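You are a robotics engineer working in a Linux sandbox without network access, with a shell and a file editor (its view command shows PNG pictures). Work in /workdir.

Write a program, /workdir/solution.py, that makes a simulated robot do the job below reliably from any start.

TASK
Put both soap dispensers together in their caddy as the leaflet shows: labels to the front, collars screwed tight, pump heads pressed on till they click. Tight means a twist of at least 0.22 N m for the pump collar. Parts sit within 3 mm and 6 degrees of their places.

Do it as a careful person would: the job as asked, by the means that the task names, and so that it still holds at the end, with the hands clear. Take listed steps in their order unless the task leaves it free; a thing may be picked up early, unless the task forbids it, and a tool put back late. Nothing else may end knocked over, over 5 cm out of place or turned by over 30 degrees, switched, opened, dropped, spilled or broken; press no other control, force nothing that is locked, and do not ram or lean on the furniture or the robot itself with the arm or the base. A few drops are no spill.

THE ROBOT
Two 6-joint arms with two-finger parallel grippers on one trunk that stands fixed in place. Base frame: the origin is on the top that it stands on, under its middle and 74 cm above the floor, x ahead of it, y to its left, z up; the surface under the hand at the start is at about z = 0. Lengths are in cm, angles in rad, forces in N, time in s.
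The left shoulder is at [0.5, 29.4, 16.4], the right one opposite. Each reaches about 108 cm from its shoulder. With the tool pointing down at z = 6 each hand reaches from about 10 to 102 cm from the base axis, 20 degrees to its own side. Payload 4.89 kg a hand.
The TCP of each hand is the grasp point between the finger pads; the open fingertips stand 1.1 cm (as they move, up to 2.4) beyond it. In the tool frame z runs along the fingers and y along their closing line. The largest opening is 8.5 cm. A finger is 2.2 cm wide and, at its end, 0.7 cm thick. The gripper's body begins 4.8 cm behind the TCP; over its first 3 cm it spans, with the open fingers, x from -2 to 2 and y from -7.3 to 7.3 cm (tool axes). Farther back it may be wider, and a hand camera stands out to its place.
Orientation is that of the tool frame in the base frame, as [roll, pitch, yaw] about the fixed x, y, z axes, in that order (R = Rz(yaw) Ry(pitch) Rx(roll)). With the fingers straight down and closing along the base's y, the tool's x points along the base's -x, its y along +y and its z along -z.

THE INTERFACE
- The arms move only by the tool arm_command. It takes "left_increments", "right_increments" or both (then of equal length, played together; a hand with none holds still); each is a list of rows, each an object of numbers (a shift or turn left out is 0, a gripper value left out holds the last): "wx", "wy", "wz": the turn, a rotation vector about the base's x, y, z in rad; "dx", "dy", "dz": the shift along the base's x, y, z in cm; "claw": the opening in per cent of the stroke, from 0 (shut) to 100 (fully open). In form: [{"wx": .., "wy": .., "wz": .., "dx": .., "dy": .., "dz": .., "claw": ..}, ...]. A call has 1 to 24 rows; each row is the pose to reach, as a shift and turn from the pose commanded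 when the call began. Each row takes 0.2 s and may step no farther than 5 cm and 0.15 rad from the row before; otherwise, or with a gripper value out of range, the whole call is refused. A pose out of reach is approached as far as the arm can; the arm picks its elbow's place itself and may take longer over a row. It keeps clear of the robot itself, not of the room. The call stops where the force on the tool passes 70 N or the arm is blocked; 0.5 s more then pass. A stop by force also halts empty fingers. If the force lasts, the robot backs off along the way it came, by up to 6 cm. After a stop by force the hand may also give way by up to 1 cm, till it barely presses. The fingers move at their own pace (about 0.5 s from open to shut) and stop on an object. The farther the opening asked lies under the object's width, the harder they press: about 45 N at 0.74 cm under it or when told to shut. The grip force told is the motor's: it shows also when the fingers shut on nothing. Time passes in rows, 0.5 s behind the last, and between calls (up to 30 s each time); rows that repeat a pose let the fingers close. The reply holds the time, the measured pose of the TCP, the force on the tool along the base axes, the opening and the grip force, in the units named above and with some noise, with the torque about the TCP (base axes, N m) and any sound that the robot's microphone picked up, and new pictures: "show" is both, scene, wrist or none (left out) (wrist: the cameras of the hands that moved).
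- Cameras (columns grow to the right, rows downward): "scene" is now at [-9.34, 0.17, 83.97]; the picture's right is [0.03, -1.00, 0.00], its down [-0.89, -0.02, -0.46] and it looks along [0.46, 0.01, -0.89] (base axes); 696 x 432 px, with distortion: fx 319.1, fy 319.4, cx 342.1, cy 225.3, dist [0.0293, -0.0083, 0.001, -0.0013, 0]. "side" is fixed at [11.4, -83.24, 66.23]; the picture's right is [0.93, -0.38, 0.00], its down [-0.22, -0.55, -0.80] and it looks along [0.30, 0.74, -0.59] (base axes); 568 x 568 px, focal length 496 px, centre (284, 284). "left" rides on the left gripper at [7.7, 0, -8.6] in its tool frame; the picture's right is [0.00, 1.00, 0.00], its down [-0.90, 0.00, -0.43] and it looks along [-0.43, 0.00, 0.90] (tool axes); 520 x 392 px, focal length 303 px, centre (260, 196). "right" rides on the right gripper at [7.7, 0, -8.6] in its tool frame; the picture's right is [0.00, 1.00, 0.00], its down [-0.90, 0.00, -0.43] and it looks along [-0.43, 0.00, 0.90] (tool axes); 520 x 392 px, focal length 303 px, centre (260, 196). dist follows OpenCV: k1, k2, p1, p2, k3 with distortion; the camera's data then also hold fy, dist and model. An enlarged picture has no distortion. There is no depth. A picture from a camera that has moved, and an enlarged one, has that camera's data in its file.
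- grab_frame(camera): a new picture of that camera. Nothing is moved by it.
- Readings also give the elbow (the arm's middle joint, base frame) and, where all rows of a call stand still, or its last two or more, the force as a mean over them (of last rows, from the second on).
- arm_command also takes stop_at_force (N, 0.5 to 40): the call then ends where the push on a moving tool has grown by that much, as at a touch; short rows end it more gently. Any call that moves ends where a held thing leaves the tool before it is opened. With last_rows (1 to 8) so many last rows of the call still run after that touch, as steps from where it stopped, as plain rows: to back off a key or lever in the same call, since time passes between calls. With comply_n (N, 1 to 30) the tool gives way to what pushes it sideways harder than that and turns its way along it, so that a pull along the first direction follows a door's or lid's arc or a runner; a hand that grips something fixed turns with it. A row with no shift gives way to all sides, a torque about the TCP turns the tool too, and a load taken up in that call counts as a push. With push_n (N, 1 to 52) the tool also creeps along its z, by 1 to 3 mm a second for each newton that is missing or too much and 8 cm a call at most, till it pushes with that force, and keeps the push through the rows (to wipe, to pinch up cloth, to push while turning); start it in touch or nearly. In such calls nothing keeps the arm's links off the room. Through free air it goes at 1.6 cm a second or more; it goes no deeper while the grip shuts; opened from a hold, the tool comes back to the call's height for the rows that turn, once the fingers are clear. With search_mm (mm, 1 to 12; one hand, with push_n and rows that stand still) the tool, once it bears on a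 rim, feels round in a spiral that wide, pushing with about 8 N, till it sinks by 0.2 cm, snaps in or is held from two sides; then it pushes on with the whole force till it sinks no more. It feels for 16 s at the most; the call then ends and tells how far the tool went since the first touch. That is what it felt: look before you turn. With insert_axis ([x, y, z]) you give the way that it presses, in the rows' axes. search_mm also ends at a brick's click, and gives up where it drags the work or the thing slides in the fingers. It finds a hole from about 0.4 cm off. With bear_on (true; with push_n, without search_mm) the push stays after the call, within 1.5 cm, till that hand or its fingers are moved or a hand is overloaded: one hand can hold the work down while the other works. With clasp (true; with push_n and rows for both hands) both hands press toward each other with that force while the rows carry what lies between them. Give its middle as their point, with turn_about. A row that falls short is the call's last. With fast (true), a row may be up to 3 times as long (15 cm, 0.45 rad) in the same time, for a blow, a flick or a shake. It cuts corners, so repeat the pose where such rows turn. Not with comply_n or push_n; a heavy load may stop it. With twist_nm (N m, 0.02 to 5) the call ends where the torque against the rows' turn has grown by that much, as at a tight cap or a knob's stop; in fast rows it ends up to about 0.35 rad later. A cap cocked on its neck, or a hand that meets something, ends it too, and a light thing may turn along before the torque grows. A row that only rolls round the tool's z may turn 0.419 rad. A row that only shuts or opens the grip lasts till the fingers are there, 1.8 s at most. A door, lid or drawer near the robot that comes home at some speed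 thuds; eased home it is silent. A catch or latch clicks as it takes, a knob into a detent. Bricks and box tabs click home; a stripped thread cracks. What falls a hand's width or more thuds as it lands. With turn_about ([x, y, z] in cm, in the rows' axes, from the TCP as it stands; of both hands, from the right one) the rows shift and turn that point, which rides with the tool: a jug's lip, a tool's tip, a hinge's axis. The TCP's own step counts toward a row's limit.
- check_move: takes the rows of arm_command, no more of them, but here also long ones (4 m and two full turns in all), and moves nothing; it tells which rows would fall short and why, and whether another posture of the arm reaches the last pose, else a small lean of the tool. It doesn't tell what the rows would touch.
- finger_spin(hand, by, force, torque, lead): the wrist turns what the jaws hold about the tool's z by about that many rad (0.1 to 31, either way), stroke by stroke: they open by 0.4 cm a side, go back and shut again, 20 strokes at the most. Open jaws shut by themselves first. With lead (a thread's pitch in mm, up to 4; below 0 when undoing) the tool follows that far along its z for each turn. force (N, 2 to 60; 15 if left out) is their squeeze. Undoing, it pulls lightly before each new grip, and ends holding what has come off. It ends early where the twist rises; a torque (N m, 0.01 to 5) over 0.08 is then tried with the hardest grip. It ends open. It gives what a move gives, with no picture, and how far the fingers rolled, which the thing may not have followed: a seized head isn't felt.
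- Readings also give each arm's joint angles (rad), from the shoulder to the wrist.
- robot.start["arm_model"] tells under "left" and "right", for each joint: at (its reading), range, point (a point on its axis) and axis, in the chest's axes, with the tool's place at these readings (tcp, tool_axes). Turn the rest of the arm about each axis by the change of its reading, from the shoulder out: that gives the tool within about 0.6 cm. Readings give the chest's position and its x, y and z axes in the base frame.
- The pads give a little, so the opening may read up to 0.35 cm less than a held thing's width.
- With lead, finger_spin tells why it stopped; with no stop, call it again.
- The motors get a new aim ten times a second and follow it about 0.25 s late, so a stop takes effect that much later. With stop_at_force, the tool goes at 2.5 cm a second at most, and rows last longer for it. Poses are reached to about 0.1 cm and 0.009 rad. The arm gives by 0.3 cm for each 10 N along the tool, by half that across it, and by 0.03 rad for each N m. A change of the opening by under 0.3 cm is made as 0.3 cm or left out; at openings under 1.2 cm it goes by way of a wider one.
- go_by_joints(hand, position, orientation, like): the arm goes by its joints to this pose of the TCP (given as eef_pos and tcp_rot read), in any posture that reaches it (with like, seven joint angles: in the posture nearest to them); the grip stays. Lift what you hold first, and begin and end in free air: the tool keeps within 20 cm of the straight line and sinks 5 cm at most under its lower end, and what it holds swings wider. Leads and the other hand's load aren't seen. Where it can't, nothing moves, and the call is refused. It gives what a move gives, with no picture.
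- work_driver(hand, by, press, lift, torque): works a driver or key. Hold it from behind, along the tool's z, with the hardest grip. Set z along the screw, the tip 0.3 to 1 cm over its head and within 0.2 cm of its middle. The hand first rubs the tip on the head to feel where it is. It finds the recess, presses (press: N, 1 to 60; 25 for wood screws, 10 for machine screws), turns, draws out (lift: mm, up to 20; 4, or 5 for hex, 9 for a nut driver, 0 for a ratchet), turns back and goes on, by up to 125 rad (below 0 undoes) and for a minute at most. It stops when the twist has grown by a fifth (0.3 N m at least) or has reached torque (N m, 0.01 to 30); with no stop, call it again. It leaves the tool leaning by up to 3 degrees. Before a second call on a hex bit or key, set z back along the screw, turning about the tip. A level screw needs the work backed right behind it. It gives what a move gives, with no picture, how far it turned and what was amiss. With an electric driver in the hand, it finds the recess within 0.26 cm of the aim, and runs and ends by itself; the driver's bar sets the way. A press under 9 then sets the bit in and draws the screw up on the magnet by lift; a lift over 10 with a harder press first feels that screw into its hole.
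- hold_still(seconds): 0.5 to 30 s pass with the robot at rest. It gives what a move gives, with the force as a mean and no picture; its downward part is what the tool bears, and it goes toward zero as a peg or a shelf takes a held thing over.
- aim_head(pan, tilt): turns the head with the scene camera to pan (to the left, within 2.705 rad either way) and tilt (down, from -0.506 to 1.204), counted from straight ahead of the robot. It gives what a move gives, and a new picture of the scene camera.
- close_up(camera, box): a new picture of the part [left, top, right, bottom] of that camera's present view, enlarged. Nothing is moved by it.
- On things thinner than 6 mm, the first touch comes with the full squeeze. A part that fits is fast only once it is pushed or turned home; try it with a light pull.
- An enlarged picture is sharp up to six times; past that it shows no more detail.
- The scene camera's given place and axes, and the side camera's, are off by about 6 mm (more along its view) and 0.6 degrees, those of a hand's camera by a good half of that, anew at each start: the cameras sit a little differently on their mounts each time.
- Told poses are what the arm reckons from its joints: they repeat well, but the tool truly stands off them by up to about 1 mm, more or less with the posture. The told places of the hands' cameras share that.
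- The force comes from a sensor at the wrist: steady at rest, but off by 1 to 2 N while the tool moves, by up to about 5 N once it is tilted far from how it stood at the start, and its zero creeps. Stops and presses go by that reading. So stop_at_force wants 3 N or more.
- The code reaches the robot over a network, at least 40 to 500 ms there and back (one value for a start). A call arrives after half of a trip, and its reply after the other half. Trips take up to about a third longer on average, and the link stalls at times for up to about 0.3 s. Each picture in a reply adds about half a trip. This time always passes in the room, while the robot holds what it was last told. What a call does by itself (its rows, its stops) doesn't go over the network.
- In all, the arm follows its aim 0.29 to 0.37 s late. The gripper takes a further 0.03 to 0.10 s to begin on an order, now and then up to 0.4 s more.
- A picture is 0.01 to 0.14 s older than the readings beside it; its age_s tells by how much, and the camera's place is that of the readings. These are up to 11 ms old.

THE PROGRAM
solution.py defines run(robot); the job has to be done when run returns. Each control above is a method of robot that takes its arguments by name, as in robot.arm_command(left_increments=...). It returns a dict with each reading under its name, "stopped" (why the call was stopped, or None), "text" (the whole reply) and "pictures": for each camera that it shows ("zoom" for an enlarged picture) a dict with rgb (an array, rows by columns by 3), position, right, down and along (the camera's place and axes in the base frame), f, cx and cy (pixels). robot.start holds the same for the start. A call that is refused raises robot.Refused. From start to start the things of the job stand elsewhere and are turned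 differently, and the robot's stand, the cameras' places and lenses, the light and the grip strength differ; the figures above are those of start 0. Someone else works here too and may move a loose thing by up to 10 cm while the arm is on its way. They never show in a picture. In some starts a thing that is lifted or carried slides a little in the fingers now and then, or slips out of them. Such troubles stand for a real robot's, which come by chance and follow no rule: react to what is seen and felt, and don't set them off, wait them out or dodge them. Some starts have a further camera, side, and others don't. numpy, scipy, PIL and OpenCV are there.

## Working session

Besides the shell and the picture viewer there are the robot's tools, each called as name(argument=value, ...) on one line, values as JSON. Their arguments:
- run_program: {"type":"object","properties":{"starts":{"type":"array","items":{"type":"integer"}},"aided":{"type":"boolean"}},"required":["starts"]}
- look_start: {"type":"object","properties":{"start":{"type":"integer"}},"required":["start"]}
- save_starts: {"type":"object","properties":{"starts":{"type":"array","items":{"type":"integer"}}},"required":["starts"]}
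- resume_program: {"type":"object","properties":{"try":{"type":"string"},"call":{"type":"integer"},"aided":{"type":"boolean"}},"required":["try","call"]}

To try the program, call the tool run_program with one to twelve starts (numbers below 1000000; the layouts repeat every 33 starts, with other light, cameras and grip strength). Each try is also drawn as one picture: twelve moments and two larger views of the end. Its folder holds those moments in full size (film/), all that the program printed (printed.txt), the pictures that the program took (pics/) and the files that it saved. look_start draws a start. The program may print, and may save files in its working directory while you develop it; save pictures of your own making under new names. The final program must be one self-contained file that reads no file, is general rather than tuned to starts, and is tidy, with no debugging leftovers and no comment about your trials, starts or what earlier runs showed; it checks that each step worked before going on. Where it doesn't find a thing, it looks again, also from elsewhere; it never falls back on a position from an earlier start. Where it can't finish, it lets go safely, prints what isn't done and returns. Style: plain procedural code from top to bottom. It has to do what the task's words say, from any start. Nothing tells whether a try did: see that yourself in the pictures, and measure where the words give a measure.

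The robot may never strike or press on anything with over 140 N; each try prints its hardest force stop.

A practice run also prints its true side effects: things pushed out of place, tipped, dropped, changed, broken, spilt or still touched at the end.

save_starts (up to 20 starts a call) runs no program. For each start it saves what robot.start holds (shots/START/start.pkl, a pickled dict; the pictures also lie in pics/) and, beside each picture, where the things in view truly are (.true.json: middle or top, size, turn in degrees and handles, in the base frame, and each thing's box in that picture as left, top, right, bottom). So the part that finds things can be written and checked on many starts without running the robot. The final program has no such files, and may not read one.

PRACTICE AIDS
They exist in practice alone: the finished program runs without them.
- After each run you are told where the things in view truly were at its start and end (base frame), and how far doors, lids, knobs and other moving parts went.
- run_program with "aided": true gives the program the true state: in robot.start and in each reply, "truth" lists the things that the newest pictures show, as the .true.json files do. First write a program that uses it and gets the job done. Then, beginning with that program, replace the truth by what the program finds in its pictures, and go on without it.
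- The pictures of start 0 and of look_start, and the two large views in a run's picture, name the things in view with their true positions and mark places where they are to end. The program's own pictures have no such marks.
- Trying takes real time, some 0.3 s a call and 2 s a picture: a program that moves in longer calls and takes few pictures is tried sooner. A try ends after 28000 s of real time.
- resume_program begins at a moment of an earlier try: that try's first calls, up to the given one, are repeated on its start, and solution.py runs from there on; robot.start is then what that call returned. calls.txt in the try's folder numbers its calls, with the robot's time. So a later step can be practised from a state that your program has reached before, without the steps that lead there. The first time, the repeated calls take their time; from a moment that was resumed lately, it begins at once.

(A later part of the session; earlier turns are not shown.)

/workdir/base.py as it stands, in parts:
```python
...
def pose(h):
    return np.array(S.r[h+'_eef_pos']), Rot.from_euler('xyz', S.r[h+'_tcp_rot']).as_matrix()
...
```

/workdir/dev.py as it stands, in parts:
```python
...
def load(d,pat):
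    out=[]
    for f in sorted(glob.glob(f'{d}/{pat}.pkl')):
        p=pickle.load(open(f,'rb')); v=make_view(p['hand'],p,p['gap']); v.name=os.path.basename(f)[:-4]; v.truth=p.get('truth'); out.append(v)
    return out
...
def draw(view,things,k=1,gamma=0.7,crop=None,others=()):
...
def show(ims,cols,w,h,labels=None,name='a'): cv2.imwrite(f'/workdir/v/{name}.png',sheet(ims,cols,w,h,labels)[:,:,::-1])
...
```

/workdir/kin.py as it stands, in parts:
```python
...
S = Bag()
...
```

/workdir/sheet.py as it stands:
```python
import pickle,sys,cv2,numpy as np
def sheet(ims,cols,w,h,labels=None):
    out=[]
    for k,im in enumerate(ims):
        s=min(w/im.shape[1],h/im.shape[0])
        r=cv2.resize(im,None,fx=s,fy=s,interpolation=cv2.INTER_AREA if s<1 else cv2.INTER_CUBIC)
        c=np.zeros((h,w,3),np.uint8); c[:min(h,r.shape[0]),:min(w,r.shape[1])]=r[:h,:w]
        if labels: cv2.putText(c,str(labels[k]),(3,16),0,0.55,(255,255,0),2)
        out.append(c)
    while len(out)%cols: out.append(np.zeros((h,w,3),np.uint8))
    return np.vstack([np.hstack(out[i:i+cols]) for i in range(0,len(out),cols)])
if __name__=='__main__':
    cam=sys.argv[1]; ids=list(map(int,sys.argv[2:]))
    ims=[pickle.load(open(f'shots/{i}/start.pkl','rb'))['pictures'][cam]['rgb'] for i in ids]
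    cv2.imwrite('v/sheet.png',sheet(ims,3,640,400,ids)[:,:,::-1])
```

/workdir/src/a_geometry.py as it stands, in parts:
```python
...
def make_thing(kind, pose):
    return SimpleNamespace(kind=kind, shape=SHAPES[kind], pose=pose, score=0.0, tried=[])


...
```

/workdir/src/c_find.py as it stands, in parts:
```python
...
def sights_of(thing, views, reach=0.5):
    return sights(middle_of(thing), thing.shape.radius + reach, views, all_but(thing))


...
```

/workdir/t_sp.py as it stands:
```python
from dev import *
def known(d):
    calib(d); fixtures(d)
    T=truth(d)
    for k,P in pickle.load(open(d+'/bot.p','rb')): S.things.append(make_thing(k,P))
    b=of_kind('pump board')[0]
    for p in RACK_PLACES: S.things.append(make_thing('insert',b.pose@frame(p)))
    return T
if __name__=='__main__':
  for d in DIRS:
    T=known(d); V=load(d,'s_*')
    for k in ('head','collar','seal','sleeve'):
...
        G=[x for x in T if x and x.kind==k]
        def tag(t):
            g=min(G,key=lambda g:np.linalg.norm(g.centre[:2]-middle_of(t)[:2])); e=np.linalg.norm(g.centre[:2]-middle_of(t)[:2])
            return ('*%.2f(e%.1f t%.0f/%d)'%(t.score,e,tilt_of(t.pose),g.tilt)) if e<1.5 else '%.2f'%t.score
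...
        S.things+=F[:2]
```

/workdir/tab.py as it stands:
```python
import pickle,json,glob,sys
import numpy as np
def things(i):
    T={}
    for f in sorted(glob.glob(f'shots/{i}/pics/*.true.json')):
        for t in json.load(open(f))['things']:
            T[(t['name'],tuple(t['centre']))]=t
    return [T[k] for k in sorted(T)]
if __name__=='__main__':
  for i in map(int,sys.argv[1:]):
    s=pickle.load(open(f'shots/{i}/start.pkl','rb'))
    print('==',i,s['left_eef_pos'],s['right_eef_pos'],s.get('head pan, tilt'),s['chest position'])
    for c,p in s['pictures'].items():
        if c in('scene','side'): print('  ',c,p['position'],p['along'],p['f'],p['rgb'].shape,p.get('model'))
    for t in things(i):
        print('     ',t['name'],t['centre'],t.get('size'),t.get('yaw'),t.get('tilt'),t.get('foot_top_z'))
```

```bash
cd /workdir && cat src/e_moves.py src/f_survey.py
```

```text
# ---------------------------------------------------------------- moving and looking

WIDEST = 8.5


class Setback(Exception):
    """A step didn't work."""


def note(reply):
    """Takes in the robot's reply, and notices when the held part is gone."""
    S.reply = reply
    part = S.held
    if part:
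        part.pose = tool_pose(part.hand) @ part.grip
        if gap_of(part.hand) < part.gap - 0.25:
            S.held, S.things, S.outdated = None, all_but(part), True
            raise Setback(f'the {part.kind} slipped out of the fingers')


def play(hand, poses, gap=None, **options):
    """Leads the tool through the poses. False if it was stopped."""
    for first in range(0, len(poses), 20):
        now = tool_pose(hand)
        if gap_between(now, poses[first]) > 4.95 or np.linalg.norm(turn_of(poses[first] @ inverse(now))) > 0.149:
            return False
        rows = [dict(zip(('dx', 'dy', 'dz', 'wx', 'wy', 'wz'), np.r_[(pose - now)[:3, 3], turn_of(pose @ inverse(now))].tolist()))
                for pose in poses[first:first + 20]]
        if gap is not None:
            rows[0]['claw'] = gap / WIDEST * 100
        note(S.robot.arm_command(**{hand + '_increments': rows}, **options))
        if S.reply['stopped']:
            return False
    return True


def set_gap(hand, gap):
    play(hand, [tool_pose(hand)], max(gap, 0))


def glide(hand, goal, step=4.4):
    """Goes straight through free air."""
    if not play(hand, straight(tool_pose(hand), goal, step)) or gap_between(tool_pose(hand), goal) > 0.7:
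        raise Setback(f'the {hand} arm was held up')


def rise(hand, height):
    glide(hand, frame(height * Z) @ tool_pose(hand), 2.5)


def feel(hand, start, goal, force, step):
    """Goes from the start, where the tool nearly is, toward the goal, till the push has grown by the force."""
    return play(hand, [start, *straight(start, goal, step)], stop_at_force=force)


def follow(hand, goal, gap):
    """Takes the tool to the goal and the empty fingers to the gap. False if there is no clear way."""
    holding = S.held and S.held.hand == hand
    poses = route(hand, goal, gap_of(hand) if holding else gap)
    if poses is None:
        return False
    if not play(hand, poses, None if holding else gap) or gap_between(tool_pose(hand), goal) > 1:
        raise Setback(f'the {hand} arm was held up on its way')
    return True


def park(hand):
    """Takes the hand out of the way, as far to its own side as it can go."""
    side = 1 if hand == 'left' else -1
    poses = [frame((x, side * y, z)) @ DOWNWARD for x, y, z in ((42, 48, 42), (48, 38, 44), (54, 28, 46), (54, 20, 48))]
    for pose, cost in zip(poses, effort(hand, poses, WIDEST, all_but(S.held))):
        if gap_between(tool_pose(hand), pose) < 1.5 or (np.isfinite(cost) and follow(hand, pose, WIDEST)):
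            return


def travel(hand, goal, gap=WIDEST):
    park(other_hand(hand))
    S.busy = hand
    return follow(hand, goal, gap)


def reach_one(hands, poses, gap=WIDEST, penalties=0):
    """Takes one of the hands to the handiest of the poses, and gives that hand and the pose's index."""
    costs = np.array([effort(hand, poses, gap, all_but(S.held)) + penalties + 0.5 * (hand != S.busy) for hand in hands])
    for which, index in zip(*np.unravel_index(np.argsort(costs, None)[:6], costs.shape)):
        if np.isfinite(costs[which, index]) and travel(hands[which], poses[index], gap):
            return hands[which], index
    raise Setback('no clear way was found')


def camera_at(hand, eye, target, down):
    """The tool pose that has the camera at the eye, looking at the target with the picture's down toward that side."""
    along = unit(np.subtract(target, eye))
    right = unit(np.cross(down, along))
    return frame_from_axes(eye, [right, np.cross(along, right), along]) @ inverse(S.mount[hand])


def look(hand, point=None, size=None):
    """A view from the hand's camera: all of it, or so many cm round the point, enlarged."""
    if point is None:
        return make_view(hand, S.robot.grab_frame(camera=hand)['pictures'][hand], gap_of(hand))
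    lens = S.robot.start['pictures'][hand]
    whole = np.array(lens['rgb'].shape[1::-1])
    local = apply(inverse(tool_pose(hand) @ S.mount[hand] @ S.correction[hand]), point)
    half = whole / 2 * np.clip(size * lens['f'] / local[2] / whole[1], 0.2, 1)
    centre = (local[:2] / local[2] * lens['f'] + (lens['cx'], lens['cy'])).clip(half, whole - half)
    box = [int(round(bound)) for bound in (*(centre - half), *(centre + half))]
    return make_view(hand, S.robot.close_up(camera=hand, box=box)['pictures']['zoom'], gap_of(hand))


# ---------------------------------------------------------------- surveying the bench

LOOKOUTS = {'left': [((48, 22), (34, 42)), ((31, 15), (25, 30)), ((38, 4), (36, 6)), ((42, 46), (42, 48))],
            'right': [((32, -12), (32, -12)), ((42, -27), (39, -27)), ((42, -44), (42, -44))]}
FURTHER_LOOKOUTS = {'left': [((26, 8), (14, 14)), ((36, 52), (20, 58)), ((56, 36), (58, 40))],
                    'right': [((26, -14), (14, -16)), ((52, -34), (56, -34))]}
STOCK = {'green bottle': 1, 'amber bottle': 1, 'insert': 2, 'head': 2, 'collar': 2, 'seal': 2, 'sleeve': 2}


def is_fitted(thing):
    return any(thing is part for stack in S.stacks.values() for part in stack.values())


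def loose(*kinds):
    return [thing for thing in of_kind(*kinds) if not is_fitted(thing) and thing is not S.held]


def overview(hand):
    """Wide views of the hand's side of the bench; with each further search they are more, and from other places."""
    views = []
    offset = 4 * min(S.searches, 1) * np.array([np.cos(2.4 * S.searches), np.sin(2.4 * S.searches)])
    for eye, target in LOOKOUTS[hand] + (FURTHER_LOOKOUTS[hand] if S.fruitless else []):
        pose = camera_at(hand, (*(eye + offset), 46), (*target, 0), X)
        if np.isfinite(effort(hand, pose, WIDEST, all_but(S.held))[0]) and travel(hand, pose):
            views.append(look(hand))
    return views


def place_fixture(kind, views):
    """Finds a piece of furniture, or finds it again. What is fitted in the caddy moves with it."""
    for known in of_kind(kind):
        before = known.pose
        if fit(known, sights_of(known, views), LEVEL, 0.5) < 0.2:
            S.things = all_but(known)
            known.pose = max(find_fixture(kind, views), known, key=lambda thing: thing.score).pose
            S.things.append(known)
        if kind == 'caddy':
            for part in filter(is_fitted, S.things):
                part.pose = known.pose @ inverse(before) @ part.pose
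        return
    found = find_fixture(kind, views)
    if found.score > 0.2 or kind == 'basket':
        S.things.append(found)


def calibrate(hand):
    """Measures the hand camera's place on the caddy, seen from above at several wrist angles."""
    for caddy in of_kind('caddy'):
        above, views = frame(caddy.pose[:3, 3]), []
        for y, z, yaw in ((0, 32, 0), (-9 if hand == 'right' or above[1, 3] > 6 else 9, 26, 0), (0, 22, 0), (0, 22, 90), (0, 22, -90)):
            if travel(hand, above @ frame((0, y, z)) @ turned(Z, yaw) @ DOWNWARD):
                views.append(look(hand, middle_of(caddy), 20))
        before, others = S.correction[hand], [thing for thing in all_but(caddy) if thing.kind != 'unknown']
        if len(views) > 3 and fit_mount(hand, caddy, sights(middle_of(caddy), 11, views, others)) > 0.25:
            S.calibrated.add(hand)
        else:
            S.correction[hand] = before


def survey():
    """Looks over the whole bench and finds the furniture and the loose parts anew."""
    S.things = all_but(*loose(*STOCK), *of_kind('unknown'))
    cautious = not of_kind('leaflet') or (len(of_kind(*POCKETS)) < 2 and not S.fruitless)
    unknown = [make_thing('unknown', np.eye(4))] * cautious
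    views = []
    for hand in HANDS:
        S.things += unknown
        views += overview(hand)
        if hand not in S.calibrated:
            S.things = all_but(*unknown)
            place_fixture('caddy', views)
            S.things += unknown
            calibrate(hand)
        S.things = all_but(*unknown)
    for kind in FIXTURES:
        place_fixture(kind, views)
    S.searches += 1
    if len(S.calibrated) < 2 or not of_kind('leaflet') or not of_kind('pump board'):
        S.fruitless = True
        S.things += unknown
        raise Setback('the caddy, the pump board or the leaflet was not found')
    S.spares, S.views, S.outdated = [], views, False
    for kind, total in STOCK.items():
        count = total - len(of_kind(kind))
        found = [thing for thing in find_parts(kind, views, count) if thing.score > 0.13] if count else []
        S.things += found[:count]
        S.spares += found[count:count + 2]


def next_part(kind, near):
    """The loose part of that kind to go for: one that lies at the given place, or else the one that was seen best."""
    for _ in range(4):
        spares = [thing for thing in S.spares if thing.kind == kind]
        if spares and not loose(kind):
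            S.things.append(spares[0])
            S.spares = [thing for thing in S.spares if thing is not spares[0]]
        if loose(kind) and not S.outdated:
            S.fruitless = False
            return max(loose(kind), key=lambda part: part.score - 0.2 * len(part.tried) + (gap_between(part.pose, near) < 4))
        survey()
        S.fruitless = True
    raise Setback(f'no {kind} was found')
```

```bash
cd /workdir && cat src/g_handle.py src/h_steps.py
```

```text
# ---------------------------------------------------------------- picking up and setting down

def holding(width, height, bite, squeeze, spins):
    """width: between the pads. height: where they pinch the part. bite: how far the fingertips reach past that.
    squeeze: how far under the width they are told to close. spins: the angles about its axis at which it can be held."""
    return SimpleNamespace(width=width, height=height, bite=bite, squeeze=squeeze, spins=spins)


ALL_ROUND = range(0, 360, 15)
HOLDS = {'amber bottle': holding(5.4, 7.0, 1.5, 1.0, range(0, 360, 90)), 'green bottle': holding(5.4, 7.0, 1.5, 1.0, range(0, 360, 90)),
         'seal': holding(2.78, 0.71, 0.3, 0.55, ALL_ROUND), 'insert': holding(0.77, 11.8, 1.25, 0.77, ALL_ROUND),
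         'collar': holding(3.5, 1.0, 0.7, 0.7, ALL_ROUND), 'sleeve': holding(1.5, 0.6, 0.35, 0.6, ALL_ROUND),
         'head': holding(2.6, 1.6, 0.75, 1.0, (0, 180, 25, -25, 155, 205))}


def recognise(part, views):
    """Finds the part's pose in close views. If it isn't there, it is struck off."""
    seen_in, lowest = sights_of(part, views), apply(part.pose, part.shape.corners)[:, 2].min()
    settle(part, seen_in, 0.3)
    if part.score < 0.45 or tilt_of(part.pose) > 1:
        reach = 3.5 if part.kind in POCKETS else 1.2
        rival = identify(part.kind, middle_of(part), views, TILTS[part.kind], reach, all_but(part), lowest if lowest > 5 else None)
        if rival.score > part.score + 0.02:
            part.pose, part.score = rival.pose, rival.score
    if part.score < 0.22:
        S.things = all_but(part)
        S.outdated |= part.kind in POCKETS
        raise Setback(f'the {part.kind} is not where it was seen')


def face_label(bottle, views):
    """Turns the bottle's frame so that its front is the side most likely to bear the label. True if that side is certain."""
    signs = label_signs(bottle, views)
    bottle.pose = bottle.pose @ turned(Z, 90 * np.argmax(signs + (0.1, 0, 0, 0)))
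    return signs.max() > 0.8 or np.sort(signs)[-2] < -0.8


def inspect(bottle):
    """Looks at the bottle from two or three sides, for its pose and its label."""
    views = []
    for count in (1, 2, 3):
        middle = middle_of(bottle)
        ways = [turned(Z, heading)[:3, :3] @ turned(Y, slope)[:3, 2] for heading in range(0, 360, 30) for slope in (25, 40)]
        unseen = [(bottle.pose @ turned(Z, 90 * side))[:3, 0] for side in np.flatnonzero(np.abs(label_signs(bottle, S.views + views)) < 0.8)]
        gains = [sum(way @ normal > 0.35 for normal in unseen)
                 + min([angle_between(way, eye_pose(view)[:3, 3] - middle) for view in views] + [45]) / 10 for way in ways]
        poses = [camera_at('left', middle + 33 * way, middle, down) for way in ways for down in (X, Y, -Y, -X)]
        hand, _ = reach_one(HANDS, poses, penalties=-np.repeat(gains, 4))
        views.append(look(hand, middle, 22))
        if count > 1:
            recognise(bottle, views)
            if face_label(bottle, views):
                break
    return views


def grips_on(part, leans):
    """Tool poses that hold the part, each with its lean from the part's axis."""
    hold, pose, grips = HOLDS[part.kind], part.pose, []
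    if hold.spins is ALL_ROUND and 1 < tilt_of(pose) < 179:
        pose = pose @ turned(Z, np.degrees(np.arctan2(pose[2, 1], pose[2, 0])))
    tip, pinch = fingertip(hold.width), apply(pose, hold.height * Z)
    for spin, lean in itertools.product(hold.spins, leans):
        tool = pose @ frame(hold.height * Z) @ turned(Z, spin) @ turned(Y, lean) @ DOWNWARD @ frame((hold.bite - tip) * Z)
        for lift in (0, 0.2, 0.4, 0.6) if lean and part.kind not in POCKETS else [0]:
            lifted = frame(lift * unit(Z - tool[2, 1] * tool[:3, 1])) @ tool
            x, _, z = apply(inverse(lifted), pinch)
            if tool[2, 2] < -0.35 and z < tip - 0.15 and abs(x) + z < tip + 0.45:
                grips.append((lifted, lean, lift))
    return grips


def plan_grasps(part, seat):
    """Ways to take the part, the best first: along its axis if that can be done and suits its seat, else at a lean."""
    hold = HOLDS[part.kind]
    stand_off = 9 if part.kind in POCKETS else 6
    others = all_but(part)
    for leans in ([0], range(-135, 136, 15)):
        plans = []
        for play_room in (2.0, 1.0) if part.kind in POCKETS else (1.4, 0.7):
            gap, grips = hold.width + play_room, grips_on(part, leans)
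            if not grips:
                continue
            tools, lean, lift = map(np.array, zip(*grips))
            beside = np.minimum(tool_room(tools, gripper_balls(round(gap, 1)), S.things), tool_room(tools, gripper_balls(hold.width), others))
            tools, lean, lift = (values[beside.min(1) > SNUG] for values in (tools, lean, lift))
            hovers = tools @ frame(-stand_off * Z)
            neighbours = room_among([thing for thing in others if 'board' not in thing.kind],
                                    carried_by(tools[:, None], gripper_balls(round(gap, 1))), gripper_balls(round(gap, 1))[:, 3])
            slope = np.degrees(np.arccos(-tools[:, 2, 2].clip(-1, 1)))
            cost = (2 * (1.2 - neighbours.min(1)).clip(0) + 2 * lift - play_room + (slope / 30) ** 2
                    + (np.abs(tilt_of(part.pose) - np.abs(lean)).clip(0, 45) * 0 + (lean / 30) ** 2))
            for tried in part.tried:
                cost += 3 * (np.abs(tools[:, :3, 1] @ tried[:3, 1]) > 0.9)
            for hand in HANDS:
                total = cost + (effort(hand, tools, gap, others) + effort(hand, hovers, gap, S.things)) / 2 + 0.5 * (hand != S.busy)
                if len(leans) == 1 and hold.spins is not ALL_ROUND:
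                    total += effort(hand, seat @ inverse(part.pose) @ tools, gap, others) / 2
                plans += [SimpleNamespace(cost=total[i], hand=hand, tool=tools[i], hover=hovers[i], gap=gap, direct=len(leans) == 1)
                          for i in np.flatnonzero(np.isfinite(total))]
        if plans:
            return sorted(plans, key=lambda plan: plan.cost)
    part.tried.append(np.eye(4))
    raise Setback(f'the {part.kind} cannot be reached')


def take_hold(hand, part):
    """Closes the fingers on the part and checks that they have it."""
    hold = HOLDS[part.kind]
    set_gap(hand, hold.width - hold.squeeze)
    if abs(gap_of(hand) - hold.width + 0.1) > 0.3:
        raise Setback(f'the fingers missed the {part.kind}')
    part.hand, part.gap, part.grip = hand, gap_of(hand), inverse(tool_pose(hand)) @ part.pose
    S.held = part


def pick_up(part, seat):
    """Looks closely, grasps and lifts. True if the grip will do for putting the part on its seat."""
    views = inspect(part) if part.kind in POCKETS else []
    for count in range(4):
        plans = plan_grasps(part, seat)
        plan, here = plans[0], tool_pose(plans[0].hand)
        if count and gap_between(here, plan.hover) < 3 and np.linalg.norm(turn_of(here @ inverse(plan.hover))) < 0.4:
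            break
        plan = next((plan for plan in plans[:8] if travel(plan.hand, plan.hover, plan.gap)), None)
        if plan is None:
            raise Setback(f'no clear way to the {part.kind} was found')
        views.append(look(plan.hand, middle_of(part), 2 * part.shape.radius + 3.5))
        if part.kind in POCKETS and score_of(part, sights_of(part, views[-1:])) < 0.15:
            views = views[-1:]
        recognise(part, views)
        if part.kind in POCKETS:
            face_label(part, views)
    else:
        raise Setback(f'the pose of the {part.kind} stays unclear')
    hand = plan.hand
    part.tried.append(plan.tool)
    play(hand, straight(tool_pose(hand), plan.hover), plan.gap)
    feel(hand, plan.hover, plan.tool, 8, 0.5)
    if gap_between(tool_pose(hand), plan.tool) > 0.25:
        raise Setback(f'the fingers met something on their way to the {part.kind}')
    take_hold(hand, part)
    rise(hand, 13 if part.kind == 'insert' else 5)
    part.tried = []
    return plan.direct or part.kind == 'insert'


def check_grip():
    """Looks at the held part: it may have slid or turned between the pads."""
    part, hand = S.held, S.held.hand
    view = look(hand, middle_of(part), 2 * part.shape.radius + 2)
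    tool = view.fingers.pose
    spin = 0.1 if part.kind == 'head' else 0.005
    part.pose = tool @ part.grip
    guesses = [make_thing(part.kind, part.pose) for _ in range(2)]
    seen_in = sights_of(part, [view])
    fit(guesses[0], seen_in, (0.1, 0.03, 0.05, 0.005, 0.02, spin), 0.12, tool[:3, :3])
    fit(guesses[1], seen_in, (0.5, 0.03, 0.5, 0.005, 0.2, spin), 0.6, tool[:3, :3])
    best = guesses[int(guesses[1].score > guesses[0].score + 0.03)]
    part.grip = inverse(tool) @ best.pose
    part.pose = tool_pose(hand) @ part.grip


def let_go(hand):
    S.held = None
    set_gap(hand, min(gap_of(hand) + 1.2, WIDEST))


def free_spots(count):
    """Open places on the bare bench top, handy to both arms and to the caddy."""
    spots = grid(np.arange(18, 50, 3), np.arange(-30, 46, 3), [0.5])
    room = room_among(all_but(S.held), spots, 0, 8.0)
    from_bases = np.min([np.hypot(*(spots - arm.points[0]).T[:2]) for arm in S.arms.values()], axis=0)
    cost = np.hypot(*(spots - middle_of(of_kind('caddy')[0])).T[:2]) / 10 - room + (36 - from_bases).clip(0)
    best = [i for i in np.argsort(cost) if room[i] > 0.6 * S.held.shape.radius + 1.5]
    return spots[best[:count]] - 0.5 * Z


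def set_down():
    """Puts the held part on a free place, as near to upright as the hand can turn it."""
    part, hand = S.held, S.held.hand
    check_grip()
    axis = part.grip[:3, 2]
    upright = np.degrees(np.arctan2(-axis[0], -axis[2])) if part.kind != 'insert' else 0
    balls, goals, costs = gripper_balls(round(part.gap, 1)), [], []
    for spot, heading, most in itertools.product(free_spots(14), range(0, 360, 30), (70, 55, 40)):
        lean = np.clip(upright, -most, most)
        if most == 70 or lean != upright:
            turn = turned(Z, heading) @ turned(Y, lean) @ DOWNWARD
            goal = resting(part.shape, turn @ part.grip, spot, 0) @ inverse(part.grip)
            goals.append(raised(goal, balls, 0.2))
            costs.append(abs(upright - lean) / 5 + len(goals) / 100)
    costs = np.array(costs) + effort(hand, np.array([frame(0.3 * Z) @ goal for goal in goals]), part.gap + 1.2, all_but(part))
    _, index = reach_one([hand], [frame(4 * Z) @ goal for goal in goals], part.gap, costs)
    feel(hand, frame(4 * Z) @ goals[index], frame(-0.1 * Z) @ goals[index], 4, 0.25)
    let_go(hand)
    glide(hand, tool_pose(hand) @ frame(-6 * Z), 2.5)


# ---------------------------------------------------------------- putting the dispensers together

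def seating(height, entry, guide):
    """height: of the part's foot over the bench when it is home. entry: how much higher it may first touch.
    guide: the part by which the hand aims."""
    return SimpleNamespace(height=height, entry=entry, guide=guide)


SEATS = {'bottle': seating(CADDY_FLOOR, 2.8, 'caddy'), 'seal': seating(11.5, 0.6, 'bottle'), 'insert': seating(2.3, 10.0, 'seal'),
         'collar': seating(10.8, 4.9, 'insert'), 'sleeve': seating(12.8, 2.9, 'insert'), 'head': seating(14.55, 1.15, 'insert')}
RESTS_ABOVE = {'collar': 0.9, 'head': 0.65}
TIGHT = 0.22


def guide_of(step, pocket):
    return of_kind('caddy')[0] if step == 'bottle' else S.stacks[pocket][SEATS[step].guide]


def seat_of(step, pocket):
    """The pose of that step's part when it is home."""
    seat = of_kind('caddy')[0].pose @ frame((0, POCKETS[pocket], SEATS[step].height))
    if step != 'bottle':
        seat[:2, 3] = guide_of(step, pocket).pose[:2, 3]
    return seat


def sight_guide(hand, step, pocket):
    """Measures where the part that takes the next one stands."""
    guide, before = guide_of(step, pocket), guide_of(step, pocket).pose
    point = middle_of(guide) if step == 'bottle' else apply(guide.pose, (guide.shape.height - 1) * Z)
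    view = look(hand, point, 22 if step == 'bottle' else 9)
    give = (0.5, 0.5, 0.02, 0.002, 0.002, 0.1 if step == 'bottle' else 0.01)
    if fit(guide, sights_of(guide, [view]), give, 0.4) < 0.15:
        guide.pose, S.outdated = before, True
        raise Setback(f'the {guide.kind} is not where it was')
    if step == 'bottle':
        for part in filter(is_fitted, S.things):
            part.pose = guide.pose @ inverse(before) @ part.pose


def put_on(step, pocket):
    """Lowers the held part onto its seat, or onto the thread or catch above it."""
    part, hand, entry = S.held, S.held.hand, SEATS[step].entry
    rest = RESTS_ABOVE.get(step, 0)
    spins = ALL_ROUND if HOLDS[part.kind].spins is ALL_ROUND else [0]
    for _ in range(3):
        goals = np.array([seat_of(step, pocket) @ turned(Z, spin) @ inverse(part.grip) for spin in spins])
        costs = effort(hand, goals, part.gap + 1.2, all_but(part, of_kind('caddy')[0], *S.stacks[pocket].values()))
        hovers = [frame((entry + 7) * Z + 2 * side * goal[:3, 1]) @ goal for goal in goals for side in (1, -1)]
        _, index = reach_one([hand], hovers, part.gap, np.repeat(costs, 2))
        check_grip()
        sight_guide(hand, step, pocket)
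        seat = seat_of(step, pocket)
        goal = seat @ turned(Z, spins[index // 2]) @ inverse(part.grip)
        above = frame((entry + 0.7) * Z) @ goal
        glide(hand, frame(2 * Z) @ above)
        glide(hand, above)
        feel(hand, above, frame((rest - 0.2) * Z) @ goal, 5, 0.25 if step == 'insert' else 0.15)
        if part.pose[2, 3] > seat[2, 3] + rest + 0.25:
            play(hand, [tool_pose(hand)] * 2, push_n=9, search_mm=3, insert_axis=[0, 0, -1])
        if part.pose[2, 3] < seat[2, 3] + rest + 0.25:
            return
        rise(hand, seat[2, 3] + entry + 2 - part.pose[2, 3])
    raise Setback(f'the {part.kind} does not go onto its seat')


def tighten(hand, collar, seat):
    """Screws the collar down, then proves the twist with the hardest grip."""
    hold, start = HOLDS['collar'], tool_pose(hand)
    low = frame((seat[2, 3] + hold.height - hold.bite + fingertip(hold.width) + 0.2 - start[2, 3]) * Z) @ start
    S.held = None
    for _ in range(3):
        note(S.robot.finger_spin(hand=hand, by=25, force=20, torque=TIGHT + 0.08, lead=3))
        set_gap(hand, hold.width + 1.2)
        glide(hand, low)
        set_gap(hand, 0)
        gripped = tool_pose(hand)
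        if gap_of(hand) < hold.width - 0.4:
            break
        play(hand, [gripped @ turned(Z, 0.7 * k) for k in range(1, 21)], twist_nm=TIGHT + 0.05)
        if 'torque' in (S.reply['stopped'] or ''):
            collar.pose = seat
            return
    raise Setback('the collar does not come tight')


def press_home(hand, head, seat):
    """Pushes the head onto the stem till it clicks."""
    start = tool_pose(hand)
    heard = ''
    for force in (26, 36):
        goal = frame((seat[2, 3] - head.pose[2, 3] - 0.035 * force) * Z) @ tool_pose(hand)
        play(hand, straight(tool_pose(hand), goal, gap_between(tool_pose(hand), goal) / 19), stop_at_force=force)
        heard += S.reply['text']
        if 'heard' in heard:
            break
    ease = frame((seat[2, 3] - head.pose[2, 3]) * Z) @ tool_pose(hand)
    if 'heard' not in heard:
        raise Setback('the head did not click')


def is_home(part, step, pocket):
    """Looks at the dispenser from the front and tells whether the part sits where and as it should."""
    seat = seat_of(step, pocket)
    above = seat @ frame((8 * (step == 'bottle'), 0, part.shape.height + 10))
    hand, _ = reach_one([S.busy], [above @ turned(Z, 180 + yaw) @ DOWNWARD for yaw in (0, 30, -30)], penalties=np.array([0, 1, 1]))
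    view = look(hand, apply(seat, (part.shape.height - 1) * Z) if step == 'insert' else apply(seat, part.shape.middle),
                9 if step == 'insert' else 2 * part.shape.radius + 3)
    part.pose = seat
    fit(part, sights_of(part, [view]), (0.3, 0.3, 0.3, 0.05, 0.05, 0.1), 0.3)
    if step == 'bottle':
        face_label(part, [view])
    askew = np.degrees(np.linalg.norm(turn_of(part.pose @ inverse(seat)))) if step in ('bottle', 'head') else tilt_of(part.pose)
    return part.score > 0.15 and gap_between(part.pose, seat) < 0.3 and askew < 5


def install(step, pocket):
    """Fetches the step's part for the bottle in that pocket, fits it and checks it."""
    kind = pocket if step == 'bottle' else step
    for _ in range(4):
        if S.held:
            break
        if not pick_up(next_part(kind, seat_of(step, pocket)), seat_of(step, pocket)):
            set_down()
    else:
        raise Setback(f'the {kind} could not be stood upright')
    if S.outdated:
        survey()
    part, hand = S.held, S.held.hand
    put_on(step, pocket)
    if step == 'collar':
        tighten(hand, part, seat_of(step, pocket))
    if step == 'head':
        press_home(hand, part, seat_of(step, pocket))
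    let_go(hand)
    rise(hand, 6)
    if not is_home(part, step, pocket):
        raise Setback(f'the {kind} does not sit as it should')
    part.pose = frame(np.r_[part.pose[:2, 3] - seat_of(step, pocket)[:2, 3], 0]) @ seat_of(step, pocket)
    S.stacks[pocket][step] = part


def back_off():
    """After a setback: an empty hand opens, and the hand draws back if it is down among the things."""
    hand = S.busy
    if not S.held and gap_of(hand) < WIDEST - 1:
        set_gap(hand, min(gap_of(hand) + 1.2, WIDEST))
    if room_among(all_but(S.held), tool_pose(hand)[None, :3, 3], 0, 5.0)[0] < 4 or tool_pose(hand)[2, 3] < 8:
        play(hand, straight(tool_pose(hand), tool_pose(hand) @ frame(-6 * Z), 2.5))


def persist(action, *arguments):
    """Tries the action till it works, a few times at most."""
    for _ in range(8):
        try:
            action(*arguments)
            return True
        except Setback as setback:
            print(f'{S.reply["clock"]:.0f} s: {setback}')
            try:
                back_off()
            except Setback as setback:
                print(setback)
    return False


def begin(robot):
    S.robot, S.reply, S.held, S.busy = robot, robot.start, None, 'left'
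    S.arms = {hand: make_arm(hand) for hand in HANDS}
    S.mount = {hand: inverse(tool_pose(hand)) @ camera_pose(robot.start['pictures'][hand]) for hand in HANDS}
    S.correction, S.calibrated = {hand: np.eye(4) for hand in HANDS}, set()
    S.things = [make_thing('arm base', frame((*arm.points[0, :2], 0))) for arm in S.arms.values()] + [make_thing('room', np.eye(4))]
    S.stacks = {pocket: {} for pocket in POCKETS}
    S.spares, S.views, S.searches, S.outdated, S.fruitless = [], [], 0, True, False


def run(robot):
    begin(robot)
    jobs = []
    if persist(survey):
        caddy = of_kind('caddy')[0]
        pockets = sorted(POCKETS, key=lambda kind: min([gap_between(bottle.pose, caddy.pose) for bottle in of_kind(kind)] + [99]))
        jobs = list(itertools.product(SEATS, pockets))
    while jobs and persist(install, *jobs[0]):
        print(f'{S.reply["clock"]:.0f} s: the {jobs[0][0]} of the {jobs[0][1]} is fitted')
        jobs.pop(0)
    if S.held:
        persist(set_down)
    for hand in (S.busy, other_hand(S.busy)):
        persist(park, hand)
    missing = [f'{step} of the {pocket}' for step in SEATS for pocket in POCKETS if step not in S.stacks[pocket]]
    print('Not done: ' + ', '.join(missing) if missing else 'Both dispensers are put together.')
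```

```bash
cd /workdir; cat dev.py; cat /tmp/q.py; nproc; free -g
```

```text
import glob,pickle,time,sys,os
for _f in sorted(glob.glob('/workdir/src/[a-y]_*.py')): exec(compile(open(_f).read(),_f,'exec'))
from sheet import sheet
np.set_printoptions(precision=3,suppress=True,linewidth=200)
M0=frame((7.7,0,-8.6),(0,-0.4446,0))@turned(Z,90)
def reset():
    S.mount={h:M0 for h in HANDS}; S.correction={h:np.eye(4) for h in HANDS}; S.things=[]; S.outdated=False
def load(d,pat):
    out=[]
    for f in sorted(glob.glob(f'{d}/{pat}.pkl')):
        p=pickle.load(open(f,'rb')); v=make_view(p['hand'],p,p['gap']); v.name=os.path.basename(f)[:-4]; v.truth=p.get('truth'); out.append(v)
    return out
NAMES={'soap caddy':'caddy','hand soap bottle':'amber bottle','dish soap bottle':'green bottle','neck seal':'seal','pump insert':'insert','pump collar':'collar','stem sleeve':'sleeve','pump head':'head','linen basket':'basket','leaflet':'leaflet','bottle board':'bottle board','pump board':'pump board'}
def from_truth(t):
    k=NAMES.get(t['name'])
    if k is None: return None
    T=turned(Z,t['yaw']-90); T[:3,3]=t['centre']-T[:3,:3]@SHAPES[k].middle
    if k in('caddy','leaflet','basket','bottle board','pump board'): T[2,3]=0
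    elif not t['tilt']: T[2,3]=t['foot_top_z'][0]
    th=make_thing(k,T); th.tilt=t['tilt']; th.centre=np.array(t['centre']); return th
def truth(d): return [from_truth(t) for t in pickle.load(open(d+'/truth.p','rb')).values()]
def draw(view,things,k=1,gamma=0.7,crop=None,others=()):
    im=cv2.resize((255*(view.rgb/255.)**gamma).astype('u1'),None,fx=k,fy=k,interpolation=cv2.INTER_CUBIC)
    for t in things:
        if t is None: continue
        e=outline(t.shape,t.pose,eye_pose(view)[:3,3],planes_in([view.fingers,*others]),200); P=apply(t.pose,e.point); O=getattr(e,'outward',P)
        for (u,v),o in zip((project(view,P)+.5)*k-.5,O):
            if 0<=u<im.shape[1]-1 and 0<=v<im.shape[0]-1: im[int(round(v)),int(round(u))]=(0,255,0) if o.any() else (255,0,255); im[int(round(v)),int(round(u))+1 if u<im.shape[1]-2 else 0]=im[int(round(v)),int(round(u))]
    if crop is not None:
        c=(project(view,crop[0])+.5)*k; r=int(crop[1]*pixels_per_cm(view,crop[0])*k/2); im=cv2.getRectSubPix(im,(2*r,2*r),(float(round(c[0]))-.5,float(round(c[1]))-.5))
    return im[::-1,::-1].copy()
def show(ims,cols,w,h,labels=None,name='a'): cv2.imwrite(f'/workdir/v/{name}.png',sheet(ims,cols,w,h,labels)[:,:,::-1])
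DIRS=sorted(glob.glob('/workdir/runs/013_start*'))
def calib(d):
    reset(); f=d+'/corr.p'
    if os.path.exists(f): S.correction=pickle.load(open(f,'rb'))

def fixtures(d):
    S.things=[make_thing(k,T) for k,T in pickle.load(open(d+'/fix.p','rb'))]+[make_thing('arm base',frame((6,y,0))) for y in (42,-42)]+[make_thing('room',np.eye(4))]
def err(t,T):
    g=min((x for x in T if x and (x.kind==t.kind or 1)),key=lambda x:np.linalg.norm(x.centre-middle_of(t))); return g,middle_of(t)-g.centre
import sys; sys.path.insert(0,'/workdir')
from t_sp import *
S.held=None
for d in DIRS:
    T=known(d); V=load(d,'s_*_[012]'); S.things=[t for t in S.things if t.kind!='insert']
    F=find_parts('insert',V,2); line=d[-3:]+' ins '+' '.join('%.2f'%t.score for t in F[:2]); S.things+=F[:2]
    for k in ('head','collar','seal','sleeve','insert'):
        F=F0=find_parts(k,V,2) if k!='insert' else of_kind('insert')
        if k!='insert': S.things+=F[:2]
        for v in load(d,f'c_{k}_*'):
            g=T[int(v.name.split('_')[2])]; t=min(F,key=lambda t:np.linalg.norm(middle_of(t)-g.centre))
            if np.linalg.norm(middle_of(t)[:2]-g.centre[:2])>2: line+=' | %s MISSED'%k[:4]; continue
            try: recognise(t,[v])
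            except Exception as e: line+=' '+repr(e)
            e=t.pose[:3,3]-g.pose[:3,3] if not g.tilt else middle_of(t)-g.centre
            line+=' | %s %.2f e%.2f'%(k[:4],t.score,np.linalg.norm(e))+(' t%.0f/%d'%(tilt_of(t.pose),g.tilt) if g.tilt or tilt_of(t.pose)>1 else '')+(' y%.0f'%((yaw_of(t.pose)-yaw_of(g.pose)+180)%360-180) if k=='head' else '')
    print(line,flush=True)
2
               total        used        free      shared  buff/cache   available
Mem:               3           0           3           0           0           3
Swap:              0           0           0
```

```bash
cd /workdir && cat t_sp.py; echo -----; cat sh.py; echo -----; cat sheet.py; echo -----; cat tab2.py; echo ----; cat e9.py; ls runs; ls runs/013_start132 | head -50
```

```text
from dev import *
def known(d):
    calib(d); fixtures(d)
    T=truth(d)
    for k,P in pickle.load(open(d+'/bot.p','rb')): S.things.append(make_thing(k,P))
    b=of_kind('pump board')[0]
    for p in RACK_PLACES: S.things.append(make_thing('insert',b.pose@frame(p)))
    return T
if __name__=='__main__':
  for d in DIRS:
    T=known(d); V=load(d,'s_*')
    for k in ('head','collar','seal','sleeve'):
        t0=time.time(); F=find_parts(k,V,2); t1=time.time()-t0
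        G=[x for x in T if x and x.kind==k]
        def tag(t):
            g=min(G,key=lambda g:np.linalg.norm(g.centre[:2]-middle_of(t)[:2])); e=np.linalg.norm(g.centre[:2]-middle_of(t)[:2])
            return ('*%.2f(e%.1f t%.0f/%d)'%(t.score,e,tilt_of(t.pose),g.tilt)) if e<1.5 else '%.2f'%t.score
        ok=all(tag(t)[0]=='*' for t in F[:2]); print(d[-3:],k,' '.join(tag(t) for t in F[:3]),'%.1fs'%t1,flush=True)
        S.things+=F[:2]
-----
import sys,cv2,pickle,os
from sheet import sheet
# usage: sh.py out cols w h files...   (pkl pictures are turned by 180 degrees)
out,cols,w,h=sys.argv[1],int(sys.argv[2]),int(sys.argv[3]),int(sys.argv[4])
ims=[pickle.load(open(f,'rb'))['rgb'][::-1,::-1].copy() if f.endswith('pkl') else cv2.imread(f)[:,:,::-1] for f in sys.argv[5:]]
cv2.imwrite(out,sheet(ims,cols,w,h,[os.path.basename(f)[:-4] for f in sys.argv[5:]])[:,:,::-1])
-----
import pickle,sys,cv2,numpy as np
def sheet(ims,cols,w,h,labels=None):
    out=[]
    for k,im in enumerate(ims):
        s=min(w/im.shape[1],h/im.shape[0])
        r=cv2.resize(im,None,fx=s,fy=s,interpolation=cv2.INTER_AREA if s<1 else cv2.INTER_CUBIC)
        c=np.zeros((h,w,3),np.uint8); c[:min(h,r.shape[0]),:min(w,r.shape[1])]=r[:h,:w]
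        if labels: cv2.putText(c,str(labels[k]),(3,16),0,0.55,(255,255,0),2)
        out.append(c)
    while len(out)%cols: out.append(np.zeros((h,w,3),np.uint8))
    return np.vstack([np.hstack(out[i:i+cols]) for i in range(0,len(out),cols)])
if __name__=='__main__':
    cam=sys.argv[1]; ids=list(map(int,sys.argv[2:]))
    ims=[pickle.load(open(f'shots/{i}/start.pkl','rb'))['pictures'][cam]['rgb'] for i in ids]
    cv2.imwrite('v/sheet.png',sheet(ims,3,640,400,ids)[:,:,::-1])
-----
import pickle,sys
from tab import things
for i in map(int,sys.argv[1:]):
    s=pickle.load(open(f'shots/{i}/start.pkl','rb'))
    T=things(i)
    print('==',i,'head' if 'head pan, tilt' in s else '', 'L',s['left_eef_pos'],'R',s['right_eef_pos'])
    from collections import defaultdict
    D=defaultdict(list)
    for t in T:
        if t['name'] in('napkin',): continue
        D[t['name']].append(f"{t['centre']} y{t.get('yaw'):.0f}"+(f" TILT{t['tilt']}" if t.get('tilt') else ''))
    print('   '+'; '.join(k.replace('pump ','').replace(' soap bottle','').replace('soap ','').replace('neck ','').replace('stem ','')+' '+' '.join(v) for k,v in D.items()).replace(', ',','))
----
import io,contextlib
def main(robot):
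    init(robot)
    V={'left':[((48,22,46),(34,42,0)),((31,15,46),(25,30,0)),((38,4,46),(36,6,0))],'right':[((32,-12,46),(32,-12,0)),((42,-27,46),(39,-27,0))]}
    P={'left':D(50,26,40),'right':D(48,-44,40)}
    for h in HANDS: up(h,8)
    swing('right',P['right'])
    for h in HANDS:
        for i,(e,a) in enumerate(V[h]):
            swing(h,eye_at(e,a,(1,0,0))); print(h,i,joints(h)); snap(h,f's_{h}_{i}')
        T=list(S.truth.values()); c=np.array([t for t in T if t['name']=='soap caddy'][0]['centre'])
        for i,(z,a) in enumerate(((32,0),(22,0),(22,90),(22,-90))):
            swing(h,D(c[0],c[1],z,a)); zm(h,c,20,f'k_{h}_{i}')
        swing(h,D(c[0],c[1],26,0),3.0)
        snap(h,f'f_{h}',(165,225,355,345)); 
        for i,t in enumerate(T):
            n=t['name']; X=np.array(t['centre']); k=n.split()[-1]
            if k not in ('bottle','seal','collar','head','sleeve','insert'): continue
            if (X[1]>4 or k in('bottle','seal'))!=(h=='left'): continue
            if k=='bottle':
                for j,d in enumerate(((8,-10,32),(14,8,32))):
                    if swing(h,eye_at(X+d,X,(1,0,0)),8.5): zm(h,X,18,f'c_{k}_{i}_{j}')
                continue
            if k=='insert': X=X+(0,0,5)
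            z=max(X[2]+13,22 if k!='sleeve' else 18)
            up(h,max(0,28-tool(h)[2,3]))
            A=D(X[0],X[1],z)
            if np.hypot(X[0]-6,X[1]-42)<27:
                d=unit((X[0]-6,X[1]-42,0)); A=frame(X,np.cross(UP,d)*0.5)@D(0,0,z-X[2])
            if swing(h,shifted(A,(0,0,max(0,26-z))),3.5) and line(h,A): zm(h,X,{'seal':6,'collar':7,'head':9,'sleeve':4,'insert':7}[k],f'c_{k}_{i}_0')
        up(h,max(0,36-tool(h)[2,3]))
        if h=='left':
            swing(h,eye_at((36,42,46),(34,42,0),(1,0,0)),8.5); snap(h,'s_left_3')
            swing(h,D(46,46,40))
    pickle.dump(S.truth,open('truth.p','wb'))
def run(robot):
    with open('log.txt','w') as f, contextlib.redirect_stdout(f): main(robot)
002_start1
004_start1
005_start1
006_start1
007_start1
008_start1
009_start1
010_start1
011_start100
011_start101
011_start102
011_start103
011_start104
011_start105
011_start106
011_start107
011_start108
011_start109
011_start110
011_start111
012_start1
013_start132
013_start133
013_start134
013_start135
013_start136
013_start137
013_start138
013_start139
013_start140
013_start141
013_start142
013_start143
bot.p
c_bottle_1_0.pkl
c_bottle_1_1.pkl
c_bottle_5_0.pkl
c_collar_11_0.pkl
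c_collar_9_0.pkl
c_head_10_0.pkl
c_head_12_0.pkl
c_insert_3_0.pkl
c_insert_7_0.pkl
c_seal_2_0.pkl
c_seal_6_0.pkl
c_sleeve_4_0.pkl
c_sleeve_8_0.pkl
calls.txt
corr.p
f_left.pkl
f_right.pkl
film
film.png
fix.p
k_left_0.pkl
k_left_1.pkl
k_left_2.pkl
k_left_3.pkl
k_right_0.pkl
k_right_1.pkl
k_right_2.pkl
k_right_3.pkl
log.txt
pics
printed.txt
s_left_0.pkl
s_left_1.pkl
s_left_2.pkl
s_left_3.pkl
s_right_0.pkl
s_right_1.pkl
solution.py
truth.p
```

```bash
cd /workdir && export OPENBLAS_NUM_THREADS=1 && time python /tmp/q.py; python tab2.py 1
```

```text
132 ins 0.30 0.22 | head 0.51 e0.09 y-0 | head 0.50 e0.63 t7/0 y-0 | coll 0.63 e0.17 | coll 0.60 e0.13 | seal 0.63 e0.07 | seal 0.60 e0.15 | slee 0.44 e0.12 | slee 0.58 e0.63 t16/0 | inse 0.27 e0.17 | inse 0.27 e0.19
133 ins 0.26 0.24 | head 0.50 e0.11 y0 | head 0.53 e0.09 y0 | coll 0.68 e0.08 | coll 0.60 e0.05 | seal 0.51 e0.34 t44/44 | seal 0.64 e0.17 | slee 0.49 e0.05 | slee 0.50 e0.05 | inse 0.25 e0.34 t2/0 Setback('the insert is not where it was seen') | inse 0.21 e0.32 t2/0
134 ins 0.25 0.22 | head 0.52 e0.04 y1 | head 0.53 e0.04 y1 | coll 0.57 e0.05 | coll 0.61 e0.05 | seal 0.66 e0.19 | seal 0.66 e0.08 | slee 0.43 e0.11 | slee 0.46 e0.04 | inse 0.27 e0.32 t2/0 | inse 0.29 e0.06
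135 ins 0.36 0.30 | head 0.46 e0.07 y-1 | head 0.48 e0.11 y-0 | coll 0.57 e0.17 | coll 0.63 e0.36 t3/0 | seal 0.65 e0.16 | seal 0.65 e0.08 | slee 0.44 e0.18 | slee 0.49 e0.06 | inse 0.32 e0.18 | inse 0.32 e0.08
136 ins 0.43 0.37 | head 0.46 e0.13 y0 | head 0.50 e0.09 y0 | coll 0.64 e0.03 | coll 0.62 e0.04 | seal 0.59 e0.24 t43/42 | seal 0.58 e0.18 | slee 0.38 e0.06 | slee 0.64 e0.45 t16/0 | inse 0.46 e0.04 | inse 0.29 e0.09
137 ins 0.24 0.23 | head 0.51 e0.11 y0 | head 0.51 e0.10 y0 | coll 0.59 e0.03 | coll 0.65 e0.33 t3/0 | seal 0.62 e0.15 | seal 0.64 e0.06 | slee 0.34 e0.06 | slee 0.42 e0.04 | inse 0.35 e0.08 | inse 0.25 e0.14
138 ins 0.36 0.29 | head 0.53 e0.03 y-0 | head 0.54 e0.01 y0 | coll 0.59 e0.09 | coll 0.63 e0.10 | seal 0.49 e0.11 t40/39 | seal 0.62 e0.12 | slee 0.57 e0.11 | slee 0.42 e0.01 | inse 0.44 e0.04 | inse 0.37 e0.11
139 ins 0.40 0.31 | head 0.53 e0.05 y1 | head 0.49 e0.07 y0 | coll 0.65 e0.40 t1/0 | coll 0.59 e0.07 | seal 0.61 e0.08 | seal 0.66 e0.10 | slee 0.45 e0.08 | slee 0.49 e0.06 | inse 0.55 e0.08 | inse 0.49 e0.14
140 ins 0.35 0.32 | head 0.50 e0.11 y-0 | head 0.52 e0.12 y-0 | coll 0.60 e0.02 | coll 0.62 e0.04 | seal 0.63 e0.08 | seal 0.62 e0.11 | slee 0.60 e0.47 t17/0 | slee 0.45 e0.07 | inse 0.43 e0.05 | inse 0.38 e0.06
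141 ins 0.42 0.41 | head 0.52 e0.12 y-0 | head 0.53 e0.13 y-0 | coll 0.60 e0.08 | coll 0.62 e0.02 | seal 0.64 e0.11 | seal 0.67 e0.13 | slee 0.48 e0.05 | slee 0.43 e0.09 | inse 0.52 e0.09 | inse 0.46 e0.08
142 ins 0.31 0.21 | head 0.50 e0.05 y0 | head 0.49 e0.04 y0 | coll 0.65 e0.03 | coll 0.58 e0.07 | seal 0.62 e0.11 | seal 0.65 e0.11 | slee 0.46 e0.06 | slee 0.65 e0.36 t16/0 | inse 0.28 e0.11 Setback('the insert is not where it was seen') | inse 0.10 e0.17
143 ins 0.34 0.23 | head 0.42 e0.20 t4/0 y-1 | head 0.50 e0.25 t2/0 y-0 | coll 0.60 e0.01 | coll 0.61 e0.04 | seal 0.65 e0.01 | seal 0.65 e0.05 | slee 0.42 e0.10 | slee 0.46 e0.05 | inse 0.32 e0.10 | inse 0.26 e0.11
== 1  L [56.47, 19.92, 28.53] R [62.07, -24.96, 31.64]
   bottle board [32.4,32.3,0.7] y-91; dish [34.3,25.9,6.7] y-7; hand [19.6,5.2,5.7] y-55; leaflet [59.8,8.0,13.3] y-93; seal [43.2,38.1,0.9] y110 TILT44 [44.6,14.6,0.4] y87; board [36.0,-15.0,5.7] y-90; collar [26.8,-22.2,2.0] y-109 [28.0,-7.0,2.0] y-90; head [34.6,-19.5,2.1] y-90 [34.6,-10.5,2.1] y-90; insert [43.5,-19.5,8.1] y-90 [43.5,-10.5,8.1] y-90; caddy [34.0,10.0,1.8] y-90; sleeve [20.1,-2.7,0.6] y57 [33.0,-2.4,0.6] y-60
real	1m48.232s
user	1m48.897s
sys	0m1.080s
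```

```bash
cd /workdir && cat > /tmp/q2.py <<'E'
import sys; sys.path.insert(0,'/workdir')
from t_sp import *
S.held=None
ims=[];labs=[]
for n,k,idx in ((132,'sleeve',1),(136,'sleeve',1),(140,'sleeve',0),(137,'sleeve',0),(133,'insert',0),(142,'insert',1),(132,'insert',0),(139,'insert',0),(132,'head',1),(135,'collar',1),(139,'collar',0),(143,'head',0)):
    d=f'/workdir/runs/013_start{n}'; T=known(d)
    v=load(d,f'c_{k}_*')[idx]; g=T[int(v.name.split('_')[2])]
    t=make_thing(k,g.pose.copy()); S.things=[x for x in S.things if x.kind!='insert']
    sc=fit(t,sights_of(t,[v]),LEVEL,0.3)
    ims.append(draw(v,[t],1)); labs.append(f'{n} {k} {sc:.2f} '+str((t.pose-g.pose)[:3,3].round(2)))
show(ims,4,440,332,labs)
E
OPENBLAS_NUM_THREADS=1 python /tmp/q2.py
```

```text
(no output)
```

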